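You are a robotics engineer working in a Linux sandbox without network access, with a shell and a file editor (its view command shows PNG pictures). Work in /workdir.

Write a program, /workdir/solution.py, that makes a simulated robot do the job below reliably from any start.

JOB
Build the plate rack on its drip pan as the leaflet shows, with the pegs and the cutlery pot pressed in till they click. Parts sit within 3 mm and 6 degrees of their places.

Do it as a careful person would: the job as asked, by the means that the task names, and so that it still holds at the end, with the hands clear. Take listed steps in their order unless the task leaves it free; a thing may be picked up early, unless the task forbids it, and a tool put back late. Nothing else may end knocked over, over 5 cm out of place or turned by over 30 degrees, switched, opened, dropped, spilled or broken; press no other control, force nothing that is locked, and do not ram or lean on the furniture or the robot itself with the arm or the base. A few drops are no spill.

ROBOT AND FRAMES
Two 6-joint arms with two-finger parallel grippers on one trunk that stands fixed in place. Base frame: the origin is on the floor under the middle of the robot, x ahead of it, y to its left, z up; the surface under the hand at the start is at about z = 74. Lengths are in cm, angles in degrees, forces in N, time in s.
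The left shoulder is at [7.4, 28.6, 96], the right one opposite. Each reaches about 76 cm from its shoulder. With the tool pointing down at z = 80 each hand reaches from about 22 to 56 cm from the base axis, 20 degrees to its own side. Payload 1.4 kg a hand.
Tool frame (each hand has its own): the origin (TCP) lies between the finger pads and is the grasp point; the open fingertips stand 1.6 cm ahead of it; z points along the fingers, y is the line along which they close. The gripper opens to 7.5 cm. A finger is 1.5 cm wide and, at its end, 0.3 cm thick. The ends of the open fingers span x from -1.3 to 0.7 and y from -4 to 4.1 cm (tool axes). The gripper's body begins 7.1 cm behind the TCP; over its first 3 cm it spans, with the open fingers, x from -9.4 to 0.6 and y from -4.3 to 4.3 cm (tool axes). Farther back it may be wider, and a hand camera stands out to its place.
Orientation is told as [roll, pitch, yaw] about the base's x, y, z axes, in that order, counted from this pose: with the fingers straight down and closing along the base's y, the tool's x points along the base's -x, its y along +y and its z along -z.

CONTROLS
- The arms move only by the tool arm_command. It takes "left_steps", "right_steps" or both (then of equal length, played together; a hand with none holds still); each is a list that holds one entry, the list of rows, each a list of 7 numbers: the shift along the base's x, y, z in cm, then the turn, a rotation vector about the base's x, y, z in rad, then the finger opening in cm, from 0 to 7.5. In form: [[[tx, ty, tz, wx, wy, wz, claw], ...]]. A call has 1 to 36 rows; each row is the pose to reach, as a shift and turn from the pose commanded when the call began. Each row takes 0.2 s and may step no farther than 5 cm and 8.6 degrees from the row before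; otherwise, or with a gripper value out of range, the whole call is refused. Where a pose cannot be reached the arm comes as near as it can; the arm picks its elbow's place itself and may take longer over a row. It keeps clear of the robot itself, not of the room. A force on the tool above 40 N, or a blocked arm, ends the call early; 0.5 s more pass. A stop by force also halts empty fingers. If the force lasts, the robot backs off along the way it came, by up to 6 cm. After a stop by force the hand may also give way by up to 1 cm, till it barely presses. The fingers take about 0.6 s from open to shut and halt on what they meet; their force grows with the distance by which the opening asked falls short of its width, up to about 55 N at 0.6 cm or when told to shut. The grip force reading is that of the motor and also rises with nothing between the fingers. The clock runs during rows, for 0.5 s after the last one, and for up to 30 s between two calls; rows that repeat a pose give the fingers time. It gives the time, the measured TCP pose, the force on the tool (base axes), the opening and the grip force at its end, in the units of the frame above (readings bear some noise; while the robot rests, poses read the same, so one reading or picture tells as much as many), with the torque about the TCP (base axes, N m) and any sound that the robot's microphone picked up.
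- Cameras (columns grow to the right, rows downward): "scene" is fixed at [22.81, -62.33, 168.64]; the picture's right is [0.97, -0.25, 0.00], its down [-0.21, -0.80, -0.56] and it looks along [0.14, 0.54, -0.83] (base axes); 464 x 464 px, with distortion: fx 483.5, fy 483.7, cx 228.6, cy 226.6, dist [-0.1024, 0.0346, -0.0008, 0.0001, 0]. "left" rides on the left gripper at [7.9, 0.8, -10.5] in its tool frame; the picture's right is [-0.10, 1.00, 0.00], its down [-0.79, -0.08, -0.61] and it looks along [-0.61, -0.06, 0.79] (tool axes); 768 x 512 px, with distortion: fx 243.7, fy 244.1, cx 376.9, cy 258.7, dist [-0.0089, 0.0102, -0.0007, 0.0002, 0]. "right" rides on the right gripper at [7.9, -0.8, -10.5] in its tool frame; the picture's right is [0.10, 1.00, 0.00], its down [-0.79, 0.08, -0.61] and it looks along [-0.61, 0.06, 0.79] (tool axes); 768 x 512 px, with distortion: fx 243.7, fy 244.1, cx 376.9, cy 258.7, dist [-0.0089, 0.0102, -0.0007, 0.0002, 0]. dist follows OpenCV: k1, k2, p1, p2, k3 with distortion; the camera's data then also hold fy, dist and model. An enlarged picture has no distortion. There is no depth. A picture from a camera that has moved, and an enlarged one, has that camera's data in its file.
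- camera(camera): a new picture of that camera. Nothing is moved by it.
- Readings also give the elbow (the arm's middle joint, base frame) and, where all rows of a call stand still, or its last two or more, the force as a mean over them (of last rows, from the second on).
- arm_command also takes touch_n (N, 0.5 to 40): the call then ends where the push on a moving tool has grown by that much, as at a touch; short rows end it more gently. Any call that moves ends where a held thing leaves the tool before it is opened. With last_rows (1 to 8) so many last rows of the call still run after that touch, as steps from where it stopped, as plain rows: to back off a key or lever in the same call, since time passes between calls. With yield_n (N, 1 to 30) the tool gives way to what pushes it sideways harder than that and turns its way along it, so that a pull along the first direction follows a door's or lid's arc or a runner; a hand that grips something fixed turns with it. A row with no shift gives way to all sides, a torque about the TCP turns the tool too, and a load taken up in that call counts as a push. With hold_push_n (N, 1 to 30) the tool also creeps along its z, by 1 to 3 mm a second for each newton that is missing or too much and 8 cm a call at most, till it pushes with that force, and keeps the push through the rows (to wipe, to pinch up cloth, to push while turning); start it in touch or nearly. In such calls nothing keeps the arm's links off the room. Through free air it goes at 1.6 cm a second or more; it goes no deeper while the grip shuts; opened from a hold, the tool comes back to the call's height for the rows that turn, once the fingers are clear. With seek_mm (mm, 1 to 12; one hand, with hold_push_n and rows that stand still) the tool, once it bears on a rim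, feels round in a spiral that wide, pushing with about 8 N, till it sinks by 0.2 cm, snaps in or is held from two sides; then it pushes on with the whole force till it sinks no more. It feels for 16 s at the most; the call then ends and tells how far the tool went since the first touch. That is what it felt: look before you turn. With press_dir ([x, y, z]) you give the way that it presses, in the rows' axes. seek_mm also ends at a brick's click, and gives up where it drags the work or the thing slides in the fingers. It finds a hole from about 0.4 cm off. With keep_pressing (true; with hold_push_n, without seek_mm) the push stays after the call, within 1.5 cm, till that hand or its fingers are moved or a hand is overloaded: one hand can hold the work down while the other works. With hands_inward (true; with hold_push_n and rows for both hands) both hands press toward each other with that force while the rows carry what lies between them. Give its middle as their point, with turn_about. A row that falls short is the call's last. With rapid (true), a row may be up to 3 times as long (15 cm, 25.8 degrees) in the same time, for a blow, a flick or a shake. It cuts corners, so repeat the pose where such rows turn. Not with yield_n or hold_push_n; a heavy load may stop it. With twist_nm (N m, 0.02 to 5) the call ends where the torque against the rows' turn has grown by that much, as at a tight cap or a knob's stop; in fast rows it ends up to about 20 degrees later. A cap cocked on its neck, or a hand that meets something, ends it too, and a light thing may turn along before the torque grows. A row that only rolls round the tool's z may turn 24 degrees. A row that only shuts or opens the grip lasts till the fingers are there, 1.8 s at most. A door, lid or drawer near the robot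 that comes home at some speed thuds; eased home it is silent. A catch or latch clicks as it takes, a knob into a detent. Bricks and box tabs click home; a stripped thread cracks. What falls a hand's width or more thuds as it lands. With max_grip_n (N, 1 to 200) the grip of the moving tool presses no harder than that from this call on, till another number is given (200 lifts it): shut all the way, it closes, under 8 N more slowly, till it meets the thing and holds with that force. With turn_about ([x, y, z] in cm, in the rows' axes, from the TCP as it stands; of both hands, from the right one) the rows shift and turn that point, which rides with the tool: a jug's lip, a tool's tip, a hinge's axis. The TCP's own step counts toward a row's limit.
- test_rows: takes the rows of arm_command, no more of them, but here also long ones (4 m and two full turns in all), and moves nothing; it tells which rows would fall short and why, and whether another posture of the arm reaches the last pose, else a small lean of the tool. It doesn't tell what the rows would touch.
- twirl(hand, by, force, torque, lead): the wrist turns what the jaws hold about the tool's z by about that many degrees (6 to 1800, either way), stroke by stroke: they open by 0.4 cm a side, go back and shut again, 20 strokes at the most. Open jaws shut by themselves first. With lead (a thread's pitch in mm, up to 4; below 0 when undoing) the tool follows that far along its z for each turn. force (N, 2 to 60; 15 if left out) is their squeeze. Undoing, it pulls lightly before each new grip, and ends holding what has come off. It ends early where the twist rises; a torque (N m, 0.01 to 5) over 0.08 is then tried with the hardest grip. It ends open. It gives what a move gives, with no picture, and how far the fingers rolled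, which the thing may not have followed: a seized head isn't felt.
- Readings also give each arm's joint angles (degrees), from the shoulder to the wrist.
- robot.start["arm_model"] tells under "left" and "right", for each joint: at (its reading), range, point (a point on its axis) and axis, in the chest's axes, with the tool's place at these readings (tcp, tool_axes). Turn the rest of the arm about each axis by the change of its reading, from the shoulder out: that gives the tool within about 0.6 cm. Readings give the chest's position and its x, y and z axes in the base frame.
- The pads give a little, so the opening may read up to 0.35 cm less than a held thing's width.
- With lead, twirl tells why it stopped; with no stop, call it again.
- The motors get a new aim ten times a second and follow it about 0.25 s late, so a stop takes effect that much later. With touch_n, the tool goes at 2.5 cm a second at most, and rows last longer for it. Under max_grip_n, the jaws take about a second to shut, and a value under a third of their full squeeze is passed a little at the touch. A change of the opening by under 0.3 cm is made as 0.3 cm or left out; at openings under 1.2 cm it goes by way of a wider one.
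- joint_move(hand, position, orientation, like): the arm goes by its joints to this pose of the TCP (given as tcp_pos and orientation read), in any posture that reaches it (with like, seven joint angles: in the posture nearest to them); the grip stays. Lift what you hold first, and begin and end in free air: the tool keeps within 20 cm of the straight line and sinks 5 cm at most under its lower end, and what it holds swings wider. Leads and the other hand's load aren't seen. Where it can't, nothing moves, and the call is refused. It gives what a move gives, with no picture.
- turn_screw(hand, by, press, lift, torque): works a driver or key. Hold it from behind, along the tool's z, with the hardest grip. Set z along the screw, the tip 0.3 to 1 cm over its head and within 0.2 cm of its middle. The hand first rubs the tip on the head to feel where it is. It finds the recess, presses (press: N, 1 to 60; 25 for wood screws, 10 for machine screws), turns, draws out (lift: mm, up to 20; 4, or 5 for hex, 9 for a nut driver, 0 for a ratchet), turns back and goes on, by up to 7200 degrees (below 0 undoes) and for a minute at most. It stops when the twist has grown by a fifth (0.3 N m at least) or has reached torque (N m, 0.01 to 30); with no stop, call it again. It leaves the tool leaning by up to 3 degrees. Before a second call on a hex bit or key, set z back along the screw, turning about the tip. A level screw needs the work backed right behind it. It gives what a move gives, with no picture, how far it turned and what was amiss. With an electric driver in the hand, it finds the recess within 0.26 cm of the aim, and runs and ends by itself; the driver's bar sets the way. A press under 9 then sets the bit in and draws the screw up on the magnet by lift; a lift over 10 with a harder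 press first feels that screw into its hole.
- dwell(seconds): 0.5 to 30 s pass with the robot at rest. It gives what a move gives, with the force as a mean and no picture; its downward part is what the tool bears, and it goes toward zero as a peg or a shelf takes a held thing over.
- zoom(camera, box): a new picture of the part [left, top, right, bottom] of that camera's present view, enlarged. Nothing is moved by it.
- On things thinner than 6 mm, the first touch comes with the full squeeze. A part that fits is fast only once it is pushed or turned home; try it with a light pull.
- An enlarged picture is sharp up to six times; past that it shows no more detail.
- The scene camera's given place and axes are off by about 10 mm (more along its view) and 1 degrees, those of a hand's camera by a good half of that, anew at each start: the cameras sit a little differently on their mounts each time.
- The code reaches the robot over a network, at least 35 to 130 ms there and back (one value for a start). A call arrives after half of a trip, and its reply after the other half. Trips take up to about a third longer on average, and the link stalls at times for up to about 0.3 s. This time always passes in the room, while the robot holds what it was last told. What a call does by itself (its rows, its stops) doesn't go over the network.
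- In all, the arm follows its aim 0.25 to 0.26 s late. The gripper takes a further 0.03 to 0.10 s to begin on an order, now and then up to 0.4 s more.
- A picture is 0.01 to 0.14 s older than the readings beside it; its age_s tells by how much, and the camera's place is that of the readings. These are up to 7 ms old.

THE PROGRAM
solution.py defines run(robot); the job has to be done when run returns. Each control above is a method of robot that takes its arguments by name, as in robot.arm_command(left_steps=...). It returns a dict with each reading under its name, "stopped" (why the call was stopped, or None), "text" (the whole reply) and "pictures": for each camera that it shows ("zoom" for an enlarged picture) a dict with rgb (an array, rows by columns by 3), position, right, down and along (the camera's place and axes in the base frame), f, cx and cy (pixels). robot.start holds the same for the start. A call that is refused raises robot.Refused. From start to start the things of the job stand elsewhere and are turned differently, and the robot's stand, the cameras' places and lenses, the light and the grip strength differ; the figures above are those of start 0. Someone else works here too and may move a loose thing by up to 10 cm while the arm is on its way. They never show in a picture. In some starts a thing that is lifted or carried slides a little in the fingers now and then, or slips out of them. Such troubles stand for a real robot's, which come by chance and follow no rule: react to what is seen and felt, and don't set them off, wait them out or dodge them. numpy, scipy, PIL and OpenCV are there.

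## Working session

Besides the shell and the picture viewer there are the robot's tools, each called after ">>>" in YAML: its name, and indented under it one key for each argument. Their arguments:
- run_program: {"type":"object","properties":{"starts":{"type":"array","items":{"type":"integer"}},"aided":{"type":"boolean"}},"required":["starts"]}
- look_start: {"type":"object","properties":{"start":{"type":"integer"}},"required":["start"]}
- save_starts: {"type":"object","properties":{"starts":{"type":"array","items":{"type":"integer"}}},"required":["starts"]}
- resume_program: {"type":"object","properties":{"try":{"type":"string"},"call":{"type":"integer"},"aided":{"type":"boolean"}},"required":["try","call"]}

Start 0 reads:
t: 0.0
left_tcp_pos: [26.78, 5.25, 98.9]
left_orientation: [-0.4, 0.0, -0.3]
left_ft_force: [0.8, 0.4, 0.2]
left_torque: [0.0, 0.0, 0.02]
left_grip_width: 7.5
left_gripper_force: 0.2
left_joint angles: [44.3, 17.8, 0.0, 82.0, 80.0, 89.7, 44.1]
left_elbow: [13.21, 23.01, 121.13]
right_tcp_pos: [21.87, -50.71, 95.52]
right_orientation: [-0.5, 0.0, -0.3]
right_ft_force: [-1.4, -0.1, 0.6]
right_torque: [-0.03, 0.01, 0.02]
right_grip_width: 7.5
right_gripper_force: 0.1
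right_joint angles: [-45.5, 3.9, 0.0, 106.3, 69.5, 90.3, -45.1]
right_elbow: [8.69, -32.68, 122.29]
chest position: [-0.02, -0.0, 96.01]
chest axes: [[1.0, 0.0, 0.0], [0.0, 1.0, 0.0], [0.0, 0.0, 1.0]]
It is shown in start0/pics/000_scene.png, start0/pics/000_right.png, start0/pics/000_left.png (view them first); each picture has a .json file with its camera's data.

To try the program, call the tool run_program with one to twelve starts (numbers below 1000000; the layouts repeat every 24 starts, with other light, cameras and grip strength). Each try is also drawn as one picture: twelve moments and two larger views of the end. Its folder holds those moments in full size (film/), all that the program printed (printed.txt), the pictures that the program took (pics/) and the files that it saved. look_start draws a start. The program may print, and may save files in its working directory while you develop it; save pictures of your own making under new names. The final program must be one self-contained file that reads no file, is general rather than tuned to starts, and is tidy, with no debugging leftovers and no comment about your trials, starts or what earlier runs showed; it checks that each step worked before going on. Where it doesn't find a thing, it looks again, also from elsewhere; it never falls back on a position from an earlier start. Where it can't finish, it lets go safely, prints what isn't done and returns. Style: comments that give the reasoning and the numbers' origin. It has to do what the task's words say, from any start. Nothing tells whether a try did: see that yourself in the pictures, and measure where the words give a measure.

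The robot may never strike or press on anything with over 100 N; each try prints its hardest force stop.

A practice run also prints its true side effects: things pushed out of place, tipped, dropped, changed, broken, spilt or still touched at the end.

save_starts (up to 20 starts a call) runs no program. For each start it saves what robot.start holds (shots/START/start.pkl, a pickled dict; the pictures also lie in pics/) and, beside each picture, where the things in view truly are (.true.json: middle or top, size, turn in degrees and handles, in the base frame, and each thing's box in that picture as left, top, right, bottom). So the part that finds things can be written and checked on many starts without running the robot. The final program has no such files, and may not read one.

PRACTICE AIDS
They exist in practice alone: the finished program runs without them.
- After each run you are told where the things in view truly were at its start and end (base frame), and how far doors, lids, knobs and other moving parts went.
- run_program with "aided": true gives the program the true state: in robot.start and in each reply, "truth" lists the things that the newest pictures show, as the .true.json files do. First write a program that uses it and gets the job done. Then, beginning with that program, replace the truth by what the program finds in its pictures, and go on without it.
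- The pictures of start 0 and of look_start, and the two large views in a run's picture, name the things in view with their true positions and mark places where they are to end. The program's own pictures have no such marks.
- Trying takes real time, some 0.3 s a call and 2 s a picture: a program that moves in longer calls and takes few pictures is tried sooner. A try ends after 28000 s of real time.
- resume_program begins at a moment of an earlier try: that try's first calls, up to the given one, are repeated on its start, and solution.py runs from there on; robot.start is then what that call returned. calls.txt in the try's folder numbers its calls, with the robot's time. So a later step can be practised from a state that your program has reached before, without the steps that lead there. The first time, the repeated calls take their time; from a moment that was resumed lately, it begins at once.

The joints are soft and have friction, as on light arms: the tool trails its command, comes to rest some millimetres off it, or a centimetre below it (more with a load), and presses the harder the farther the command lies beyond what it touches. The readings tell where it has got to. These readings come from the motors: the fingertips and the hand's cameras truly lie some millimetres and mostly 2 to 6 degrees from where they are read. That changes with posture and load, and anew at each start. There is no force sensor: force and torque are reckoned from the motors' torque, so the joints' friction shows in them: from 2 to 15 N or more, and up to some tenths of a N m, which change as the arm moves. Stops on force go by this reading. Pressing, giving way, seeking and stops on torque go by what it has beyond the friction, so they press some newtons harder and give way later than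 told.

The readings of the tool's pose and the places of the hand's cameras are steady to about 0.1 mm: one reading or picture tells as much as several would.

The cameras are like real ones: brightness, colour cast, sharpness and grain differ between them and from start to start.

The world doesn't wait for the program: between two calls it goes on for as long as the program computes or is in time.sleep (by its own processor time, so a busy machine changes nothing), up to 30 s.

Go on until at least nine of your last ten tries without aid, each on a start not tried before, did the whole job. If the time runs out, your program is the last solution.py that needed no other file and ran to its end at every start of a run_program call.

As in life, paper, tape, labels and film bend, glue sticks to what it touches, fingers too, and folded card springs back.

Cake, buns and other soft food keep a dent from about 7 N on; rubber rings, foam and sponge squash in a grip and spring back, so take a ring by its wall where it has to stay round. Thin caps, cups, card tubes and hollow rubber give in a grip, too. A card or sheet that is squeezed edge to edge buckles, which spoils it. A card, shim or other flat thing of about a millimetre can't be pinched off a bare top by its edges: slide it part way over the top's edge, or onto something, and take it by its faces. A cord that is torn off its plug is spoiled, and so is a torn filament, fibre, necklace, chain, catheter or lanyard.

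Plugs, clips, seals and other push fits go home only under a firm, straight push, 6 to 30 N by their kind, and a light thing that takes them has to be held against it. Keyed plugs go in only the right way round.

```bash
cd /workdir; ls -laR . | head -60; cat start0/pics/*.json; nproc; python3 -V
```

```text
.:
total 16
drwxr-xr-x  4 agent agent 4096 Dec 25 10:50 .
drwxr-xr-x 22 root  root  4096 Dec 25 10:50 ..
drwxr-xr-x  2 agent agent 4096 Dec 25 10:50 pics
drwxr-xr-x  3 agent agent 4096 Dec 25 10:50 start0

./pics:
total 8
drwxr-xr-x 2 agent agent 4096 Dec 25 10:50 .
drwxr-xr-x 4 agent agent 4096 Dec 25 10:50 ..

./start0:
total 12
drwxr-xr-x 3 agent agent 4096 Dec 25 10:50 .
drwxr-xr-x 4 agent agent 4096 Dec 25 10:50 ..
drwxr-xr-x 2 agent agent 4096 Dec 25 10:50 pics

./start0/pics:
total 1316
drwxr-xr-x 2 agent agent   4096 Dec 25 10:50 .
drwxr-xr-x 3 agent agent   4096 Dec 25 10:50 ..
-rw-r--r-- 1 agent agent    273 Jan  1  1970 000_left.json
-rw-r--r-- 1 agent agent 538205 Jan  1  1970 000_left.png
-rw-r--r-- 1 agent agent    275 Jan  1  1970 000_right.json
-rw-r--r-- 1 agent agent 471338 Jan  1  1970 000_right.png
-rw-r--r-- 1 agent agent    273 Jan  1  1970 000_scene.json
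-rw-r--r-- 1 agent agent 311153 Jan  1  1970 000_scene.png
{"position": [18.8, 6.18, 109.33], "right": [0.1015, 0.9949, -0.006], "down": [0.7865, -0.0765, 0.6129], "along": [0.6092, -0.067, -0.7902], "f": 243.7, "cx": 376.9, "cy": 258.7, "fy": 244.1, "dist": [-0.0089, 0.0102, -0.0007, 0.0002, 0], "model": "radial", "age_s": 0.053}{"position": [13.95, -51.47, 105.99], "right": [-0.0917, 0.9958, -0.0068], "down": [0.787, 0.0766, 0.6121], "along": [0.6101, 0.0508, -0.7908], "f": 243.7, "cx": 376.9, "cy": 258.7, "fy": 244.1, "dist": [-0.0089, 0.0102, -0.0007, 0.0002, 0], "model": "radial", "age_s": 0.05}{"position": [22.81, -62.33, 168.64], "right": [0.9672, -0.254, 0.0], "down": [-0.21, -0.7997, -0.5625], "along": [0.1429, 0.5441, -0.8268], "f": 483.5, "cx": 228.6, "cy": 226.6, "fy": 483.7, "dist": [-0.1024, 0.0346, -0.0008, 0.0001, 0], "model": "radial", "age_s": 0.067}2
Python 3.13.15
```

View /workdir/start0/pics/000_scene.png

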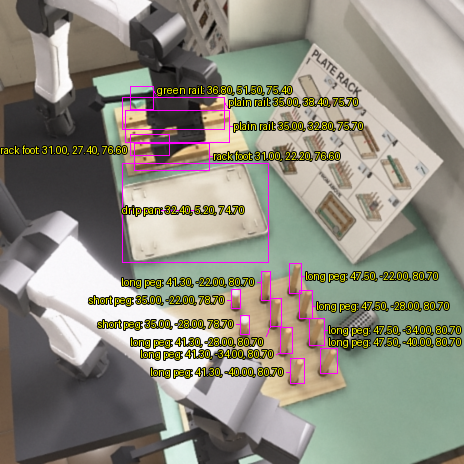

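View /workdir/start0/pics/000_right.png

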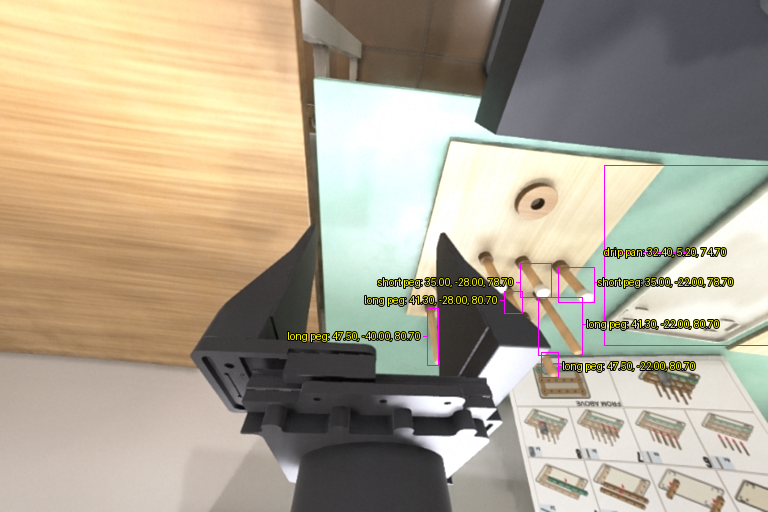

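View /workdir/start0/pics/000_left.png

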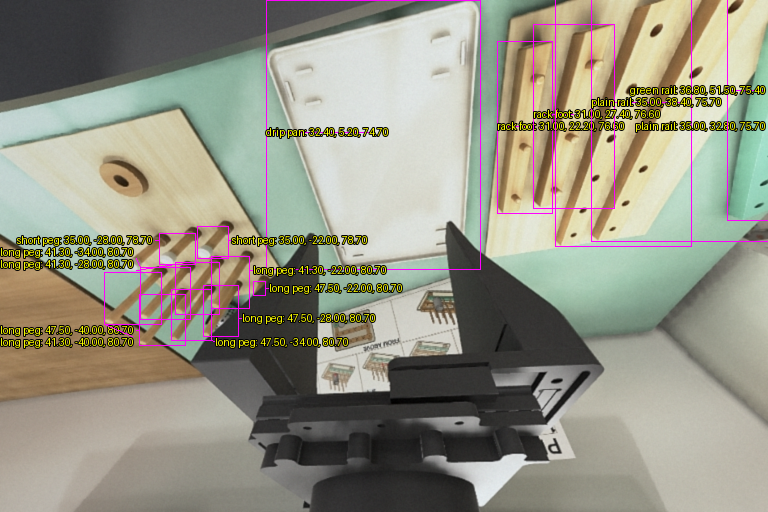

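>>> save_starts:
  starts: [0,1,2,3,4,5,6,7,8,9,10,11]

```text
shots/0: start.pkl, pics/000_scene.true.json, pics/000_right.true.json, pics/000_left.true.json
shots/1: start.pkl, pics/000_scene.true.json, pics/000_right.true.json, pics/000_left.true.json
shots/2: start.pkl, pics/000_scene.true.json, pics/000_right.true.json, pics/000_left.true.json
shots/3: start.pkl, pics/000_scene.true.json, pics/000_right.true.json, pics/000_left.true.json
shots/4: start.pkl, pics/000_scene.true.json, pics/000_right.true.json, pics/000_left.true.json
shots/5: start.pkl, pics/000_scene.true.json, pics/000_right.true.json, pics/000_left.true.json
shots/6: start.pkl, pics/000_scene.true.json, pics/000_right.true.json, pics/000_left.true.json
shots/7: start.pkl, pics/000_scene.true.json, pics/000_right.true.json, pics/000_left.true.json
shots/8: start.pkl, pics/000_scene.true.json, pics/000_right.true.json, pics/000_left.true.json
shots/9: start.pkl, pics/000_scene.true.json, pics/000_right.true.json, pics/000_left.true.json
shots/10: start.pkl, pics/000_scene.true.json, pics/000_right.true.json, pics/000_left.true.json
shots/11: start.pkl, pics/000_scene.true.json, pics/000_right.true.json, pics/000_left.true.json
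```

>>> look_start:
  start: 1

```text
t: 0.0
left_tcp_pos: [31.29, 12.0, 98.51]
left_orientation: [0.2, -0.3, -0.2]
left_ft_force: [-1.0, 0.3, -0.3]
left_torque: [0.0, 0.0, 0.02]
left_grip_width: 7.5
left_gripper_force: 0.1
left_joint angles: [31.4, 16.5, 0.0, 84.4, 78.9, 90.3, 31.2]
left_elbow: [14.08, 25.1, 121.3]
right_tcp_pos: [33.17, -51.89, 95.37]
right_orientation: [-0.6, 0.0, -0.3]
right_ft_force: [0.3, 0.4, 0.3]
right_torque: [-0.02, -0.01, 0.01]
right_grip_width: 7.5
right_gripper_force: 0.1
right_joint angles: [-34.6, 24.8, 0.0, 80.3, 74.6, 90.4, -34.3]
right_elbow: [16.82, -37.4, 120.0]
chest position: [-0.0, -0.01, 96.0]
chest axes: [[1.0, 0.0, 0.0], [0.0, 1.0, 0.0], [0.0, 0.0, 1.0]]
pictures: runs/002_start1/pics/000_scene.png, runs/002_start1/pics/000_right.png, runs/002_start1/pics/000_left.png
```

```bash
cd /workdir; ls -R shots/0 runs; cat shots/0/pics/000_scene.true.json; echo; cat shots/0/pics/000_left.true.json; python3 -c "
import pickle
s=pickle.load(open('shots/0/start.pkl','rb'))
for k,v in s.items():
    if k!='pictures': print(k,':',v)
for k,v in s['pictures'].items(): print(k,{a:(b if a!='rgb' else b.shape) for a,b in v.items()})
"
```

```text
runs:
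002_start1

runs/002_start1:
pics

runs/002_start1/pics:
000_left.json
000_left.png
000_right.json
000_right.png
000_scene.json
000_scene.png

shots/0:
pics
start.pkl

shots/0/pics:
000_left.json
000_left.png
000_left.true.json
000_right.json
000_right.png
000_right.true.json
000_scene.json
000_scene.png
000_scene.true.json
{"time_s": 0.0, "things": [{"name": "drip pan", "centre": [32.4, 5.2, 74.7], "size": [31.6, 22.2, 1.4], "yaw": 178.0, "tilt": 0, "foot_top_z": [74.0, 75.4], "box": [122, 163, 268, 262]}, {"name": "rack foot", "centre": [31.0, 22.2, 76.6], "size": [2.4, 19.0, 3.7], "yaw": -90.0, "tilt": 0, "foot_top_z": [74.8, 78.5], "box": [134, 143, 209, 170]}, {"name": "rack foot", "centre": [31.0, 27.4, 76.6], "size": [2.4, 19.0, 3.7], "yaw": -90.0, "tilt": 0, "foot_top_z": [74.8, 78.5], "box": [130, 134, 169, 155]}, {"name": "plain rail", "centre": [35.0, 32.8, 75.7], "size": [28.0, 2.8, 1.8], "yaw": 0.0, "tilt": 0, "foot_top_z": [74.8, 76.6], "box": [125, 110, 229, 142]}, {"name": "plain rail", "centre": [35.0, 38.4, 75.7], "size": [28.0, 2.8, 1.8], "yaw": 0.0, "tilt": 0, "foot_top_z": [74.8, 76.6], "box": [122, 97, 224, 129]}, {"name": "green rail", "centre": [36.8, 51.5, 75.4], "size": [28.0, 2.8, 1.8], "yaw": -152.0, "tilt": 3, "foot_top_z": [74.0, 76.7], "box": [130, 86, 153, 109]}, {"name": "long peg", "centre": [47.5, -22.0, 80.7], "size": [1.3, 1.3, 11.7], "yaw": -90.0, "tilt": 0, "foot_top_z": [74.9, 86.6], "box": [289, 263, 301, 293]}, {"name": "long peg", "centre": [47.5, -28.0, 80.7], "size": [1.3, 1.3, 11.7], "yaw": -90.0, "tilt": 0, "foot_top_z": [74.9, 86.6], "box": [299, 290, 312, 318]}, {"name": "long peg", "centre": [47.5, -34.0, 80.7], "size": [1.3, 1.3, 11.7], "yaw": -90.0, "tilt": 0, "foot_top_z": [74.9, 86.6], "box": [309, 318, 324, 345]}, {"name":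 "long peg", "centre": [47.5, -40.0, 80.7], "size": [1.3, 1.3, 11.7], "yaw": -90.0, "tilt": 0, "foot_top_z": [74.9, 86.6], "box": [320, 348, 337, 373]}, {"name": "long peg", "centre": [41.3, -22.0, 80.7], "size": [1.3, 1.3, 11.7], "yaw": -90.0, "tilt": 0, "foot_top_z": [74.9, 86.6], "box": [261, 271, 270, 300]}, {"name": "long peg", "centre": [41.3, -28.0, 80.7], "size": [1.3, 1.3, 11.7], "yaw": -90.0, "tilt": 0, "foot_top_z": [74.9, 86.6], "box": [270, 298, 281, 326]}, {"name": "long peg", "centre": [41.3, -34.0, 80.7], "size": [1.3, 1.3, 11.7], "yaw": -90.0, "tilt": 0, "foot_top_z": [74.9, 86.6], "box": [280, 327, 292, 353]}, {"name": "long peg", "centre": [41.3, -40.0, 80.7], "size": [1.3, 1.3, 11.7], "yaw": -90.0, "tilt": 0, "foot_top_z": [74.9, 86.6], "box": [290, 358, 304, 383]}, {"name": "short peg", "centre": [35.0, -22.0, 78.7], "size": [1.7, 1.7, 7.6], "yaw": -90.0, "tilt": 0, "foot_top_z": [74.9, 82.5], "box": [231, 289, 240, 308]}, {"name": "short peg", "centre": [35.0, -28.0, 78.7], "size": [1.7, 1.7, 7.6], "yaw": -90.0, "tilt": 0, "foot_top_z": [74.9, 82.5], "box": [240, 315, 249, 334]}]}
{"time_s": 0.0, "things": [{"name": "drip pan", "centre": [32.4, 5.2, 74.7], "size": [31.6, 22.2, 1.4], "yaw": 178.0, "tilt": 0, "foot_top_z": [74.0, 75.4], "box": [266, 0, 480, 269]}, {"name": "rack foot", "centre": [31.0, 22.2, 76.6], "size": [2.4, 19.0, 3.7], "yaw": -90.0, "tilt": 0, "foot_top_z": [74.8, 78.5], "box": [497, 41, 552, 213]}, {"name": "rack foot", "centre": [31.0, 27.4, 76.6], "size": [2.4, 19.0, 3.7], "yaw": -90.0, "tilt": 0, "foot_top_z": [74.8, 78.5], "box": [533, 24, 614, 208]}, {"name": "plain rail", "centre": [35.0, 32.8, 75.7], "size": [28.0, 2.8, 1.8], "yaw": 0.0, "tilt": 0, "foot_top_z": [74.8, 76.6], "box": [555, -8, 691, 246]}, {"name": "plain rail",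 "centre": [35.0, 38.4, 75.7], "size": [28.0, 2.8, 1.8], "yaw": 0.0, "tilt": 0, "foot_top_z": [74.8, 76.6], "box": [591, -24, 772, 241]}, {"name": "green rail", "centre": [36.8, 51.5, 75.4], "size": [28.0, 2.8, 1.8], "yaw": -152.0, "tilt": 3, "foot_top_z": [74.0, 76.7], "box": [727, -1, 802, 220]}, {"name": "long peg", "centre": [47.5, -22.0, 80.7], "size": [1.3, 1.3, 11.7], "yaw": -90.0, "tilt": 0, "foot_top_z": [74.9, 86.6], "box": [253, 281, 265, 295]}, {"name": "long peg", "centre": [47.5, -28.0, 80.7], "size": [1.3, 1.3, 11.7], "yaw": -90.0, "tilt": 0, "foot_top_z": [74.9, 86.6], "box": [203, 285, 238, 336]}, {"name": "long peg", "centre": [47.5, -34.0, 80.7], "size": [1.3, 1.3, 11.7], "yaw": -90.0, "tilt": 0, "foot_top_z": [74.9, 86.6], "box": [171, 289, 211, 340]}, {"name": "long peg", "centre": [47.5, -40.0, 80.7], "size": [1.3, 1.3, 11.7], "yaw": -90.0, "tilt": 0, "foot_top_z": [74.9, 86.6], "box": [139, 294, 185, 345]}, {"name": "long peg", "centre": [41.3, -22.0, 80.7], "size": [1.3, 1.3, 11.7], "yaw": -90.0, "tilt": 0, "foot_top_z": [74.9, 86.6], "box": [211, 256, 249, 308]}, {"name": "long peg", "centre": [41.3, -28.0, 80.7], "size": [1.3, 1.3, 11.7], "yaw": -90.0, "tilt": 0, "foot_top_z": [74.9, 86.6], "box": [175, 262, 219, 314]}, {"name": "long peg", "centre": [41.3, -34.0, 80.7], "size": [1.3, 1.3, 11.7], "yaw": -90.0, "tilt": 0, "foot_top_z": [74.9, 86.6], "box": [140, 267, 190, 319]}, {"name": "long peg", "centre": [41.3, -40.0, 80.7], "size": [1.3, 1.3, 11.7], "yaw": -90.0, "tilt": 0, "foot_top_z": [74.9, 86.6], "box": [104, 272, 161, 324]}, {"name": "short peg", "centre": [35.0, -22.0, 78.7], "size": [1.7, 1.7, 7.6], "yaw": -90.0, "tilt": 0, "foot_top_z": [74.9, 82.5], "box": [197, 226, 228, 258]}, {"name": "short peg", "centre": [35.0, -28.0, 78.7],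 "size": [1.7, 1.7, 7.6], "yaw": -90.0, "tilt": 0, "foot_top_z": [74.9, 82.5], "box": [159, 233, 195, 264]}]}stopped : None
text : t: 0.0
left_tcp_pos: [26.78, 5.25, 98.9]
left_orientation: [-0.4, 0.0, -0.3]
left_ft_force: [0.8, 0.4, 0.2]
left_torque: [0.0, 0.0, 0.02]
left_grip_width: 7.5
left_gripper_force: 0.2
left_joint angles: [44.3, 17.8, 0.0, 82.0, 80.0, 89.7, 44.1]
left_elbow: [13.21, 23.01, 121.13]
right_tcp_pos: [21.87, -50.71, 95.52]
right_orientation: [-0.5, 0.0, -0.3]
right_ft_force: [-1.4, -0.1, 0.6]
right_torque: [-0.03, 0.01, 0.02]
right_grip_width: 7.5
right_gripper_force: 0.1
right_joint angles: [-45.5, 3.9, 0.0, 106.3, 69.5, 90.3, -45.1]
right_elbow: [8.69, -32.68, 122.29]
chest position: [-0.02, -0.0, 96.01]
chest axes: [[1.0, 0.0, 0.0], [0.0, 1.0, 0.0], [0.0, 0.0, 1.0]]
t : 0.0
left_tcp_pos : [26.78, 5.25, 98.9]
left_orientation : [-0.4, 0.0, -0.3]
left_ft_force : [0.8, 0.4, 0.2]
left_torque : [0.0, 0.0, 0.02]
left_grip_width : 7.5
left_gripper_force : 0.2
left_joint angles : [44.3, 17.8, 0.0, 82.0, 80.0, 89.7, 44.1]
left_elbow : [13.21, 23.01, 121.13]
right_tcp_pos : [21.87, -50.71, 95.52]
right_orientation : [-0.5, 0.0, -0.3]
right_ft_force : [-1.4, -0.1, 0.6]
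right_torque : [-0.03, 0.01, 0.02]
right_grip_width : 7.5
right_gripper_force : 0.1
right_joint angles : [-45.5, 3.9, 0.0, 106.3, 69.5, 90.3, -45.1]
right_elbow : [8.69, -32.68, 122.29]
chest position : [-0.02, -0.0, 96.01]
chest axes : [[1.0, 0.0, 0.0], [0.0, 1.0, 0.0], [0.0, 0.0, 1.0]]
arm_model : {'left': {'at': [44.35, 17.76, 0.0, 81.96, 80.01, 89.67, 44.1], 'range': [[-148.0, 173.0], [-88.0, 118.0], [0.0, 0.0], [2.0, 175.0], [-88.0, 88.0], [2.0, 178.0], [-118.0, 118.0]], 'point': [[6.0, 30.0, -4.09], [7.43, 28.6, 0.0], [7.43, 28.6, 0.0], [13.19, 22.97, 25.14], [31.18, 5.38, 26.92], [34.03, 2.6, 19.54], [31.2, 5.33, 15.99]], 'axis': [[0.0, 0.0, -1.0], [0.699, 0.7151, 0.0], [0.0, 0.0, 0.0], [0.699, 0.7151, 0.0], [0.699, 0.7151, 0.0], [0.7151, -0.699, 0.0048], [0.0007, 0.0075, 1.0]], 'slides': [False, False, False, False, False, False, False], 'tcp': [26.79, 5.26, 2.89], 'tool_axes': [[-1.0, 0.0044, 0.0006], [0.0044, 1.0, -0.0075], [-0.0007, -0.0075, -1.0]]}, 'right': {'at': [-45.48, 3.88, 0.0, 106.26, 69.54, 90.32, -45.14], 'range': [[-148.0, 173.0], [-88.0, 118.0], [0.0, 0.0], [2.0, 175.0], [-88.0, 88.0], [2.0, 178.0], [-118.0, 118.0]], 'point': [[6.0, -30.0, -4.09], [7.4, -31.42, 0.0], [7.4, -31.42, 0.0], [8.66, -32.7, 26.34], [26.23, -50.57, 23.54], [29.03, -53.42, 16.16], [26.26, -50.63, 12.61]], 'axis': [[0.0, 0.0, 1.0], [0.713, 0.7012, 0.0], [0.0, 0.0, 0.0], [0.713, 0.7012, 0.0], [0.713, 0.7012, 0.0], [-0.7012, 0.713, -0.0056], [0.0, -0.0079, -1.0]], 'slides': [False, False, False, False, False, False, False], 'tcp': [21.86, -50.71, -0.49], 'tool_axes': [[-1.0, 0.006, -0.0001], [0.006, 1.0, -0.0079], [0.0, -0.0079, -1.0]]}}
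scene {'position': array([ 22.81, -62.33, 168.64]), 'right': array([ 0.9672, -0.254 ,  0.    ]), 'down': array([-0.21  , -0.7997, -0.5625]), 'along': array([ 0.1429,  0.5441, -0.8268]), 'f': 483.5, 'cx': 228.6, 'cy': 226.6, 'fy': 483.7, 'dist': array([-1.024e-01,  3.460e-02, -8.000e-04,  1.000e-04,  0.000e+00]), 'model': 'radial', 'age_s': 0.067, 'rgb': (464, 464, 3)}
right {'position': array([ 13.95, -51.47, 105.99]), 'right': array([-0.0917,  0.9958, -0.0068]), 'down': array([0.787 , 0.0766, 0.6121]), 'along': array([ 0.6101,  0.0508, -0.7908]), 'f': 243.7, 'cx': 376.9, 'cy': 258.7, 'fy': 244.1, 'dist': array([-0.0089,  0.0102, -0.0007,  0.0002,  0.    ]), 'model': 'radial', 'age_s': 0.05, 'rgb': (512, 768, 3)}
left {'position': array([ 18.8 ,   6.18, 109.33]), 'right': array([ 0.1015,  0.9949, -0.006 ]), 'down': array([ 0.7865, -0.0765,  0.6129]), 'along': array([ 0.6092, -0.067 , -0.7902]), 'f': 243.7, 'cx': 376.9, 'cy': 258.7, 'fy': 244.1, 'dist': array([-0.0089,  0.0102, -0.0007,  0.0002,  0.    ]), 'model': 'radial', 'age_s': 0.053, 'rgb': (512, 768, 3)}
```

```bash
cd /workdir; mkdir -p tmp; python3 -c "
from PIL import Image
im=Image.new('RGB',(464*4,464*3))
for i in range(12):
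    im.paste(Image.open(f'shots/{i}/pics/000_scene.png'),((i%4)*464,(i//4)*464))
im.save('tmp/scenes.png')
"
```

```text
(no output)
```

View /workdir/tmp/scenes.png

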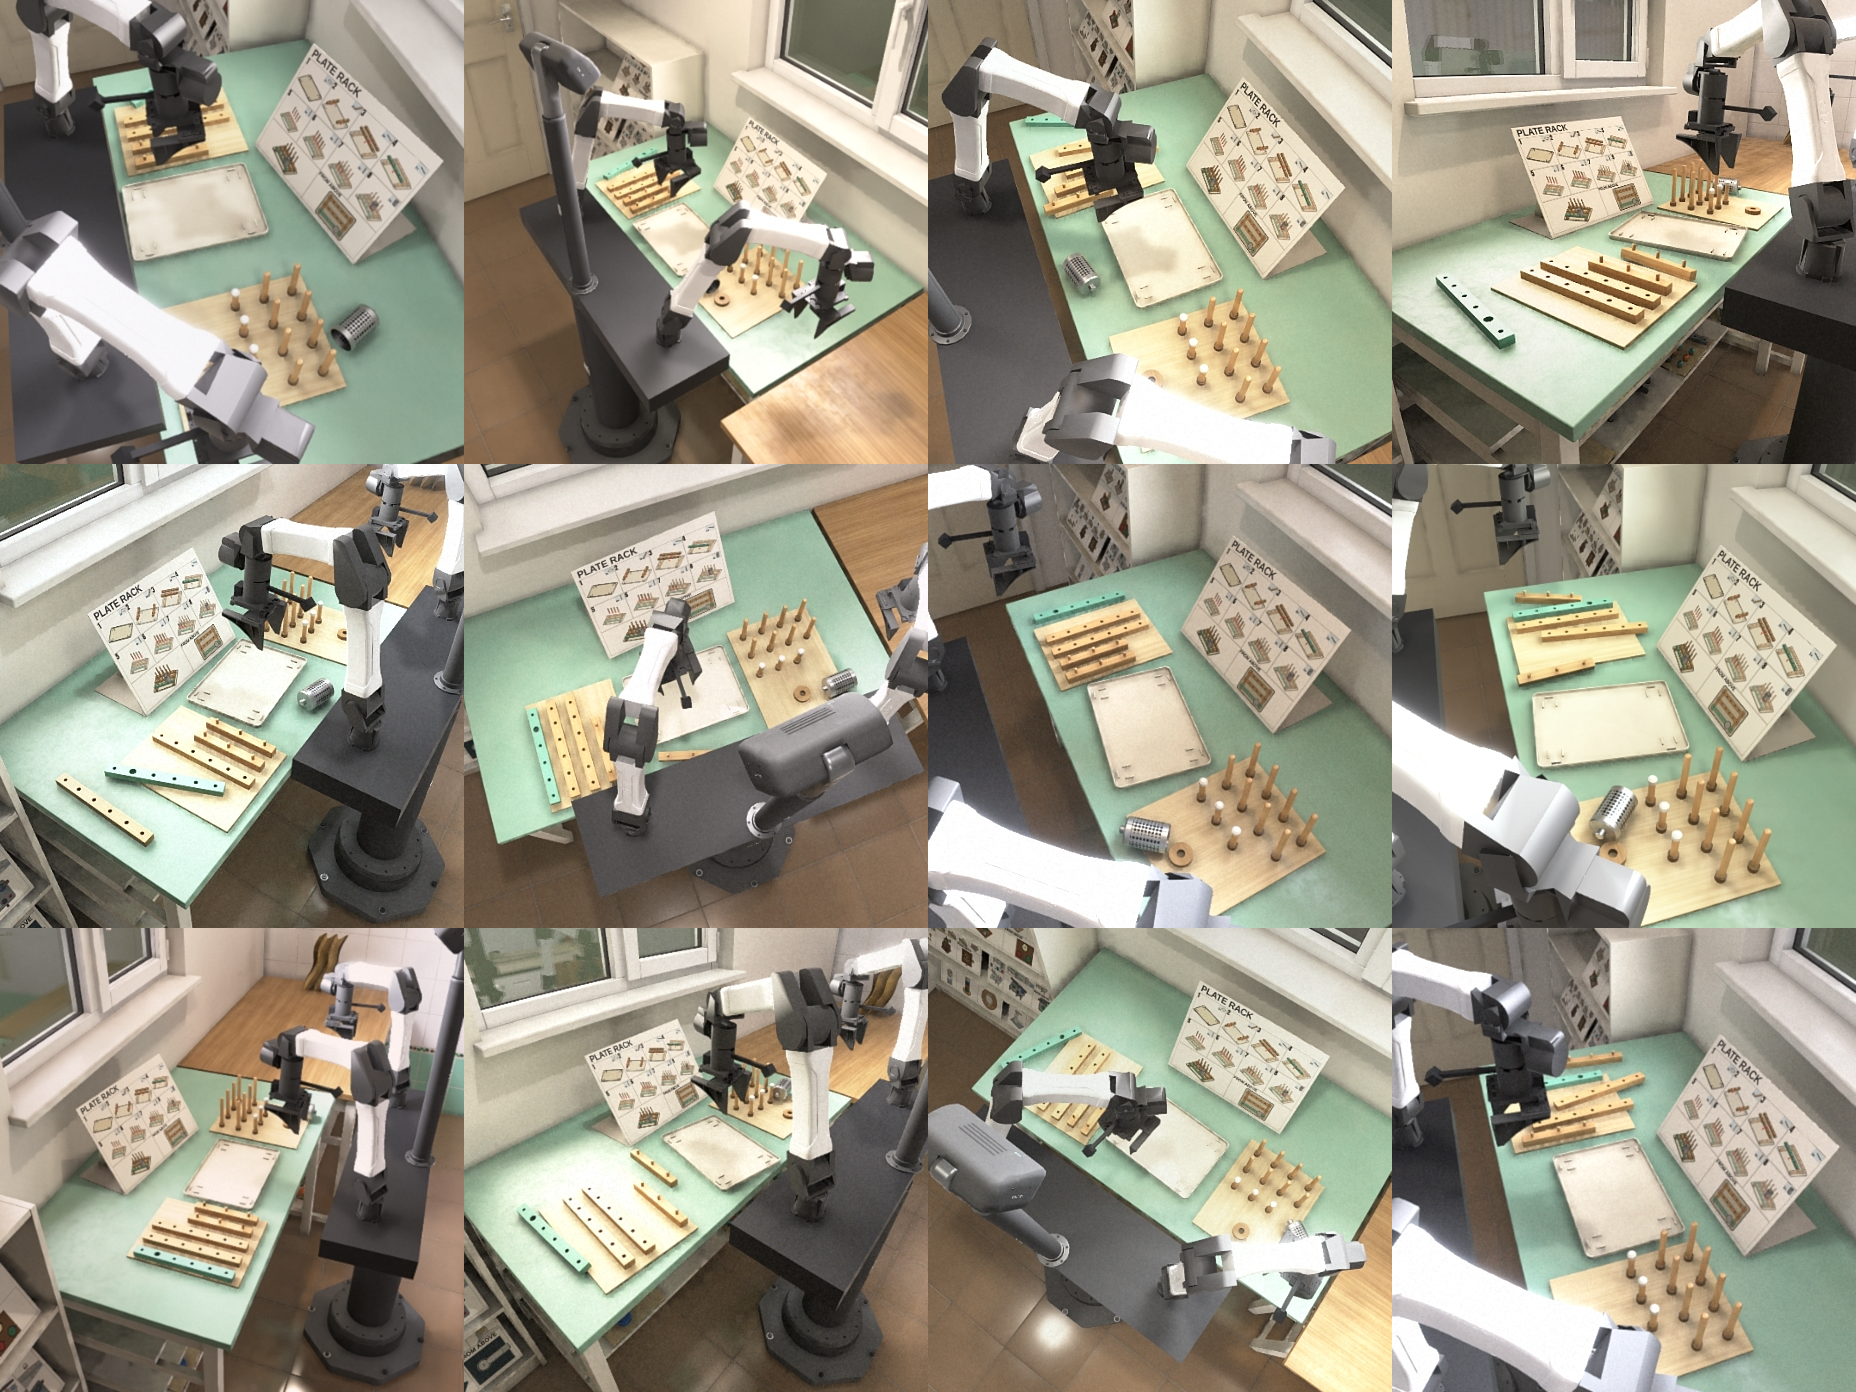

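```bash
cd /workdir; cat > solution.py <<'EOF'
import numpy as np, pickle, json
from PIL import Image
def run(robot):
    print(json.dumps(robot.start.get('truth'),indent=0)[:200])
    for t in robot.start['truth']: print(t)
    r=robot.zoom(camera='scene',box=[250,40,450,270])
    print(r['text'])
    print({k:(v if k!='rgb' else v.shape) for k,v in r['pictures']['zoom'].items()})
    for b in ([270,60,360,150],[320,100,410,190],[260,120,350,210],[330,150,420,240],[300,180,380,260],[360,140,450,230]):
        r=robot.zoom(camera='scene',box=b)
    r=robot.zoom(camera='right',box=[500,340,768,512])
    print({k:(v if k!='rgb' else v.shape) for k,v in r['pictures']['zoom'].items()})
EOF
```

```text
(no output)
```

>>> run_program:
  starts: [0]
  aided: true

```text
start 0: the program ran to its end; ended at 1 s after 8 calls; force stops 0; side effects: none; picture: runs/003_start0/film.png
truly, at the start (base frame, cm): drip pan middle [32.4, 5.2, 74.7], turned 178.0 degrees; rack foot middle [31.0, 22.2, 76.6], turned -90.0 degrees; rack foot middle [31.0, 27.4, 76.6], turned -90.0 degrees; plain rail middle [35.0, 32.8, 75.7], turned 0.0 degrees; plain rail middle [35.0, 38.4, 75.7], turned 0.0 degrees; green rail middle [36.8, 51.5, 75.4], turned -152.0 degrees; long peg middle [47.5, -22.0, 80.7], turned -90.0 degrees; long peg middle [47.5, -28.0, 80.7], turned -90.0 degrees; long peg middle [47.5, -34.0, 80.7], turned -90.0 degrees; long peg middle [47.5, -40.0, 80.7], turned -90.0 degrees; long peg middle [41.3, -22.0, 80.7], turned -90.0 degrees; long peg middle [41.3, -28.0, 80.7], turned -90.0 degrees; long peg middle [41.3, -34.0, 80.7], turned -90.0 degrees; long peg middle [41.3, -40.0, 80.7], turned -90.0 degrees; short peg middle [35.0, -22.0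, 78.7], turned -90.0 degrees; short peg middle [35.0, -28.0, 78.7], turned -90.0 degrees
truly, at the end (base frame, cm): drip pan middle [32.4, 5.2, 74.7], turned 178.0 degrees; rack foot middle [31.0, 22.2, 76.6], turned -90.0 degrees; rack foot middle [31.0, 27.4, 76.6], turned -90.0 degrees; plain rail middle [35.0, 32.8, 75.7], turned 0.0 degrees; plain rail middle [35.0, 38.4, 75.7], turned 0.0 degrees; green rail middle [36.8, 51.5, 75.4], turned -152.0 degrees; long peg middle [47.5, -22.0, 80.7], turned -90.0 degrees; long peg middle [47.5, -28.0, 80.7], turned -90.0 degrees; long peg middle [47.5, -34.0, 80.7], turned -90.0 degrees; long peg middle [47.5, -40.0, 80.7], turned -90.0 degrees; long peg middle [41.3, -22.0, 80.7], turned -90.0 degrees; long peg middle [41.3, -28.0, 80.7], turned -90.0 degrees; long peg middle [41.3, -34.0, 80.7], turned -90.0 degrees; long peg middle [41.3, -40.0, 80.7], turned -90.0 degrees; short peg middle [35.0, -22.0, 78.7], turned -90.0 degrees; short peg middle [35.0, -28.0, 78.7], turned -90.0 degrees
, 'centre': [31.0, 22.2, 76.6], 'size': [2.4, 19.0, 3.7], 'yaw': -90.0, 'tilt': 0, 'foot_top_z': [74.8, 78.5]}
{'name': 'rack foot', 'centre': [31.0, 27.4, 76.6], 'size': [2.4, 19.0, 3.7], 'yaw': -90.0, 'tilt': 0, 'foot_top_z': [74.8, 78.5]}
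{'name': 'plain rail', 'centre': [35.0, 32.8, 75.7], 'size': [28.0, 2.8, 1.8], 'yaw': 0.0, 'tilt': 0, 'foot_top_z': [74.8, 76.6]}
{'name': 'plain rail', 'centre': [35.0, 38.4, 75.7], 'size': [28.0, 2.8, 1.8], 'yaw': 0.0, 'tilt': 0, 'foot_top_z': [74.8, 76.6]}
{'name': 'green rail', 'centre': [36.8, 51.5, 75.4], 'size': [28.0, 2.8, 1.8], 'yaw': -152.0, 'tilt': 3, 'foot_top_z': [74.0, 76.7]}
{'name': 'long peg', 'centre': [47.5, -22.0, 80.7], 'size': [1.3, 1.3, 11.7], 'yaw': -90.0, 'tilt': 0, 'foot_top_z': [74.9, 86.6]}
{'name': 'long peg', 'centre': [47.5, -28.0, 80.7], 'size': [1.3, 1.3, 11.7], 'yaw': -90.0, 'tilt': 0, 'foot_top_z': [74.9, 86.6]}
{'name': 'long peg', 'centre': [47.5, -34.0, 80.7], 'size': [1.3, 1.3, 11.7], 'yaw': -90.0, 'tilt': 0, 'foot_top_z': [74.9, 86.6]}
{'name': 'long peg', 'centre': [47.5, -40.0, 80.7], 'size': [1.3, 1.3, 11.7], 'yaw': -90.0, 'tilt': 0, 'foot_top_z': [74.9, 86.6]}
{'name': 'long peg', 'centre': [41.3, -22.0, 80.7], 'size': [1.3, 1.3, 11.7], 'yaw': -90.0, 'tilt': 0, 'foot_top_z': [74.9, 86.6]}
{'name': 'long peg', 'centre': [41.3, -28.0, 80.7], 'size': [1.3, 1.3, 11.7], 'yaw': -90.0, 'tilt': 0, 'foot_top_z': [74.9, 86.6]}
{'name': 'long peg', 'centre': [41.3, -34.0, 80.7], 'size': [1.3, 1.3, 11.7], 'yaw': -90.0, 'tilt': 0, 'foot_top_z': [74.9, 86.6]}
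{'name': 'long peg', 'centre': [41.3, -40.0, 80.7], 'size': [1.3, 1.3, 11.7], 'yaw': -90.0, 'tilt': 0, 'foot_top_z': [74.9, 86.6]}
{'name': 'short peg', 'centre': [35.0, -22.0, 78.7], 'size': [1.7, 1.7, 7.6], 'yaw': -90.0, 'tilt': 0, 'foot_top_z': [74.9, 82.5]}
{'name': 'short peg', 'centre': [35.0, -28.0, 78.7], 'size': [1.7, 1.7, 7.6], 'yaw': -90.0, 'tilt': 0, 'foot_top_z': [74.9, 82.5]}
1.96 times; it has an f, cx and cy of its own
{'position': array([ 22.81, -62.33, 168.64]), 'right': array([ 0.9672, -0.254 ,  0.    ]), 'down': array([-0.21  , -0.7997, -0.5625]), 'along': array([ 0.1429,  0.5441, -0.8268]), 'f': 945.4, 'cx': -13.0, 'cy': 377.0, 'age_s': 0.1, 'rgb': (464, 464, 3)}
{'position': array([ 13.95, -51.48, 106.  ]), 'right': array([-0.0913,  0.9958, -0.007 ]), 'down': array([0.7871, 0.0765, 0.6121]), 'along': array([ 0.61  ,  0.0504, -0.7908]), 'f': 719.4, 'cx': -351.2, 'cy': -231.6, 'age_s': 0.023, 'rgb': (512, 768, 3)}
```

```bash
cd /workdir; ls -R runs/003_start0; cat runs/003_start0/calls.txt; cat runs/003_start0/printed.txt | head -30;  python3 -c "
from PIL import Image
import glob
fs=sorted(glob.glob('runs/003_start0/pics/*zoom*.png'))
im=Image.new('RGB',(464*4,464*2))
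for i,f in enumerate(fs):
    im.paste(Image.open(f),((i%4)*464,(i//4)*464))
im.save('tmp/a.png')
"
```

```text
runs/003_start0:
calls.txt
film
film.png
pics
printed.txt
solution.py

runs/003_start0/film:
00_0s.png
01_0s.png
02_0s.png
03_0s.png
04_0s.png
05_0s.png
06_1s.png
07_1s.png
08_1s.png
09_1s.png
10_1s.png
11_1s.png

runs/003_start0/pics:
000_left.json
000_left.png
000_right.json
000_right.png
000_scene.json
000_scene.png
001_zoom.json
001_zoom.png
002_zoom.json
002_zoom.png
003_zoom.json
003_zoom.png
004_zoom.json
004_zoom.png
005_zoom.json
005_zoom.png
006_zoom.json
006_zoom.png
007_zoom.json
007_zoom.png
008_zoom.json
008_zoom.png
1 0.1 s zoom
2 0.2 s zoom
3 0.3 s zoom
4 0.4 s zoom
5 0.5 s zoom
6 0.6 s zoom
7 0.7 s zoom
8 0.8 s zoom
[
{
"name": "drip pan",
"centre": [
32.4,
5.2,
74.7
],
"size": [
31.6,
22.2,
1.4
],
"yaw": 178.0,
"tilt": 0,
"foot_top_z": [
74.0,
75.4
]
},
{
"name": "rack foot",
"centre": [
31.0,
22.2,
76.6
],
"siz
{'name': 'drip pan', 'centre': [32.4, 5.2, 74.7], 'size': [31.6, 22.2, 1.4], 'yaw': 178.0, 'tilt': 0, 'foot_top_z': [74.0, 75.4]}
{'name': 'rack foot', 'centre': [31.0, 22.2, 76.6], 'size': [2.4, 19.0, 3.7], 'yaw': -90.0, 'tilt': 0, 'foot_top_z': [74.8, 78.5]}
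```

View /workdir/tmp/a.png

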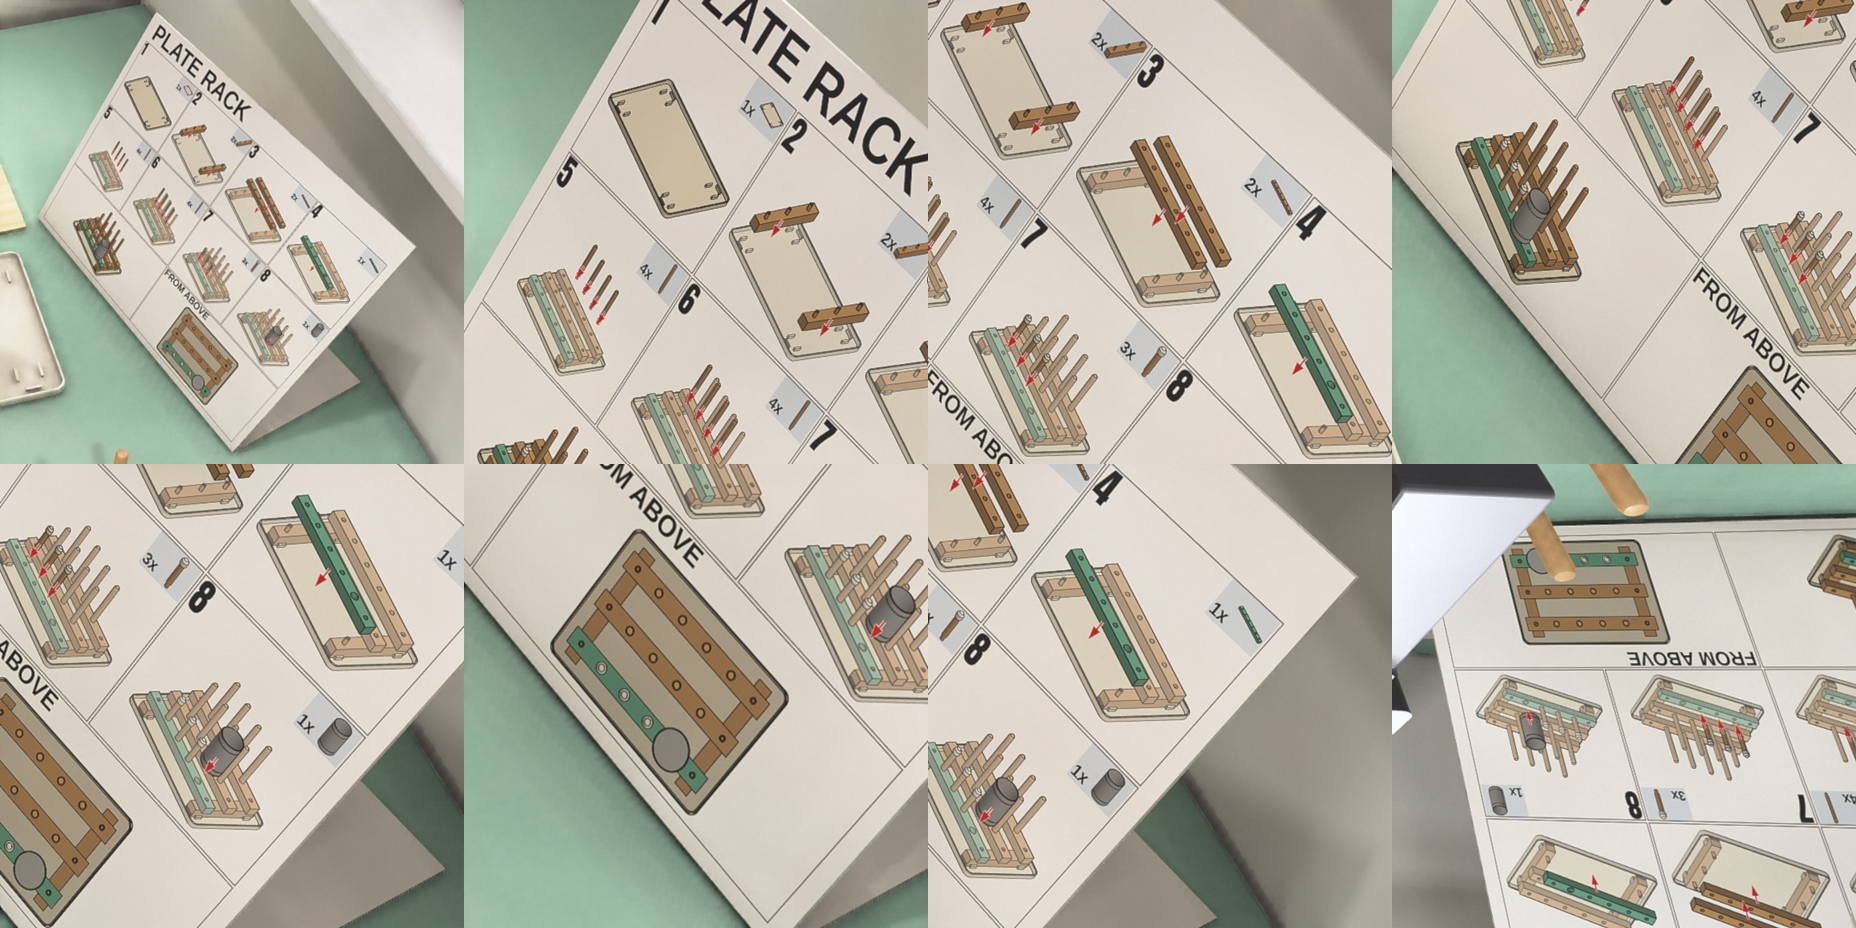

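View /workdir/runs/003_start0/film.png

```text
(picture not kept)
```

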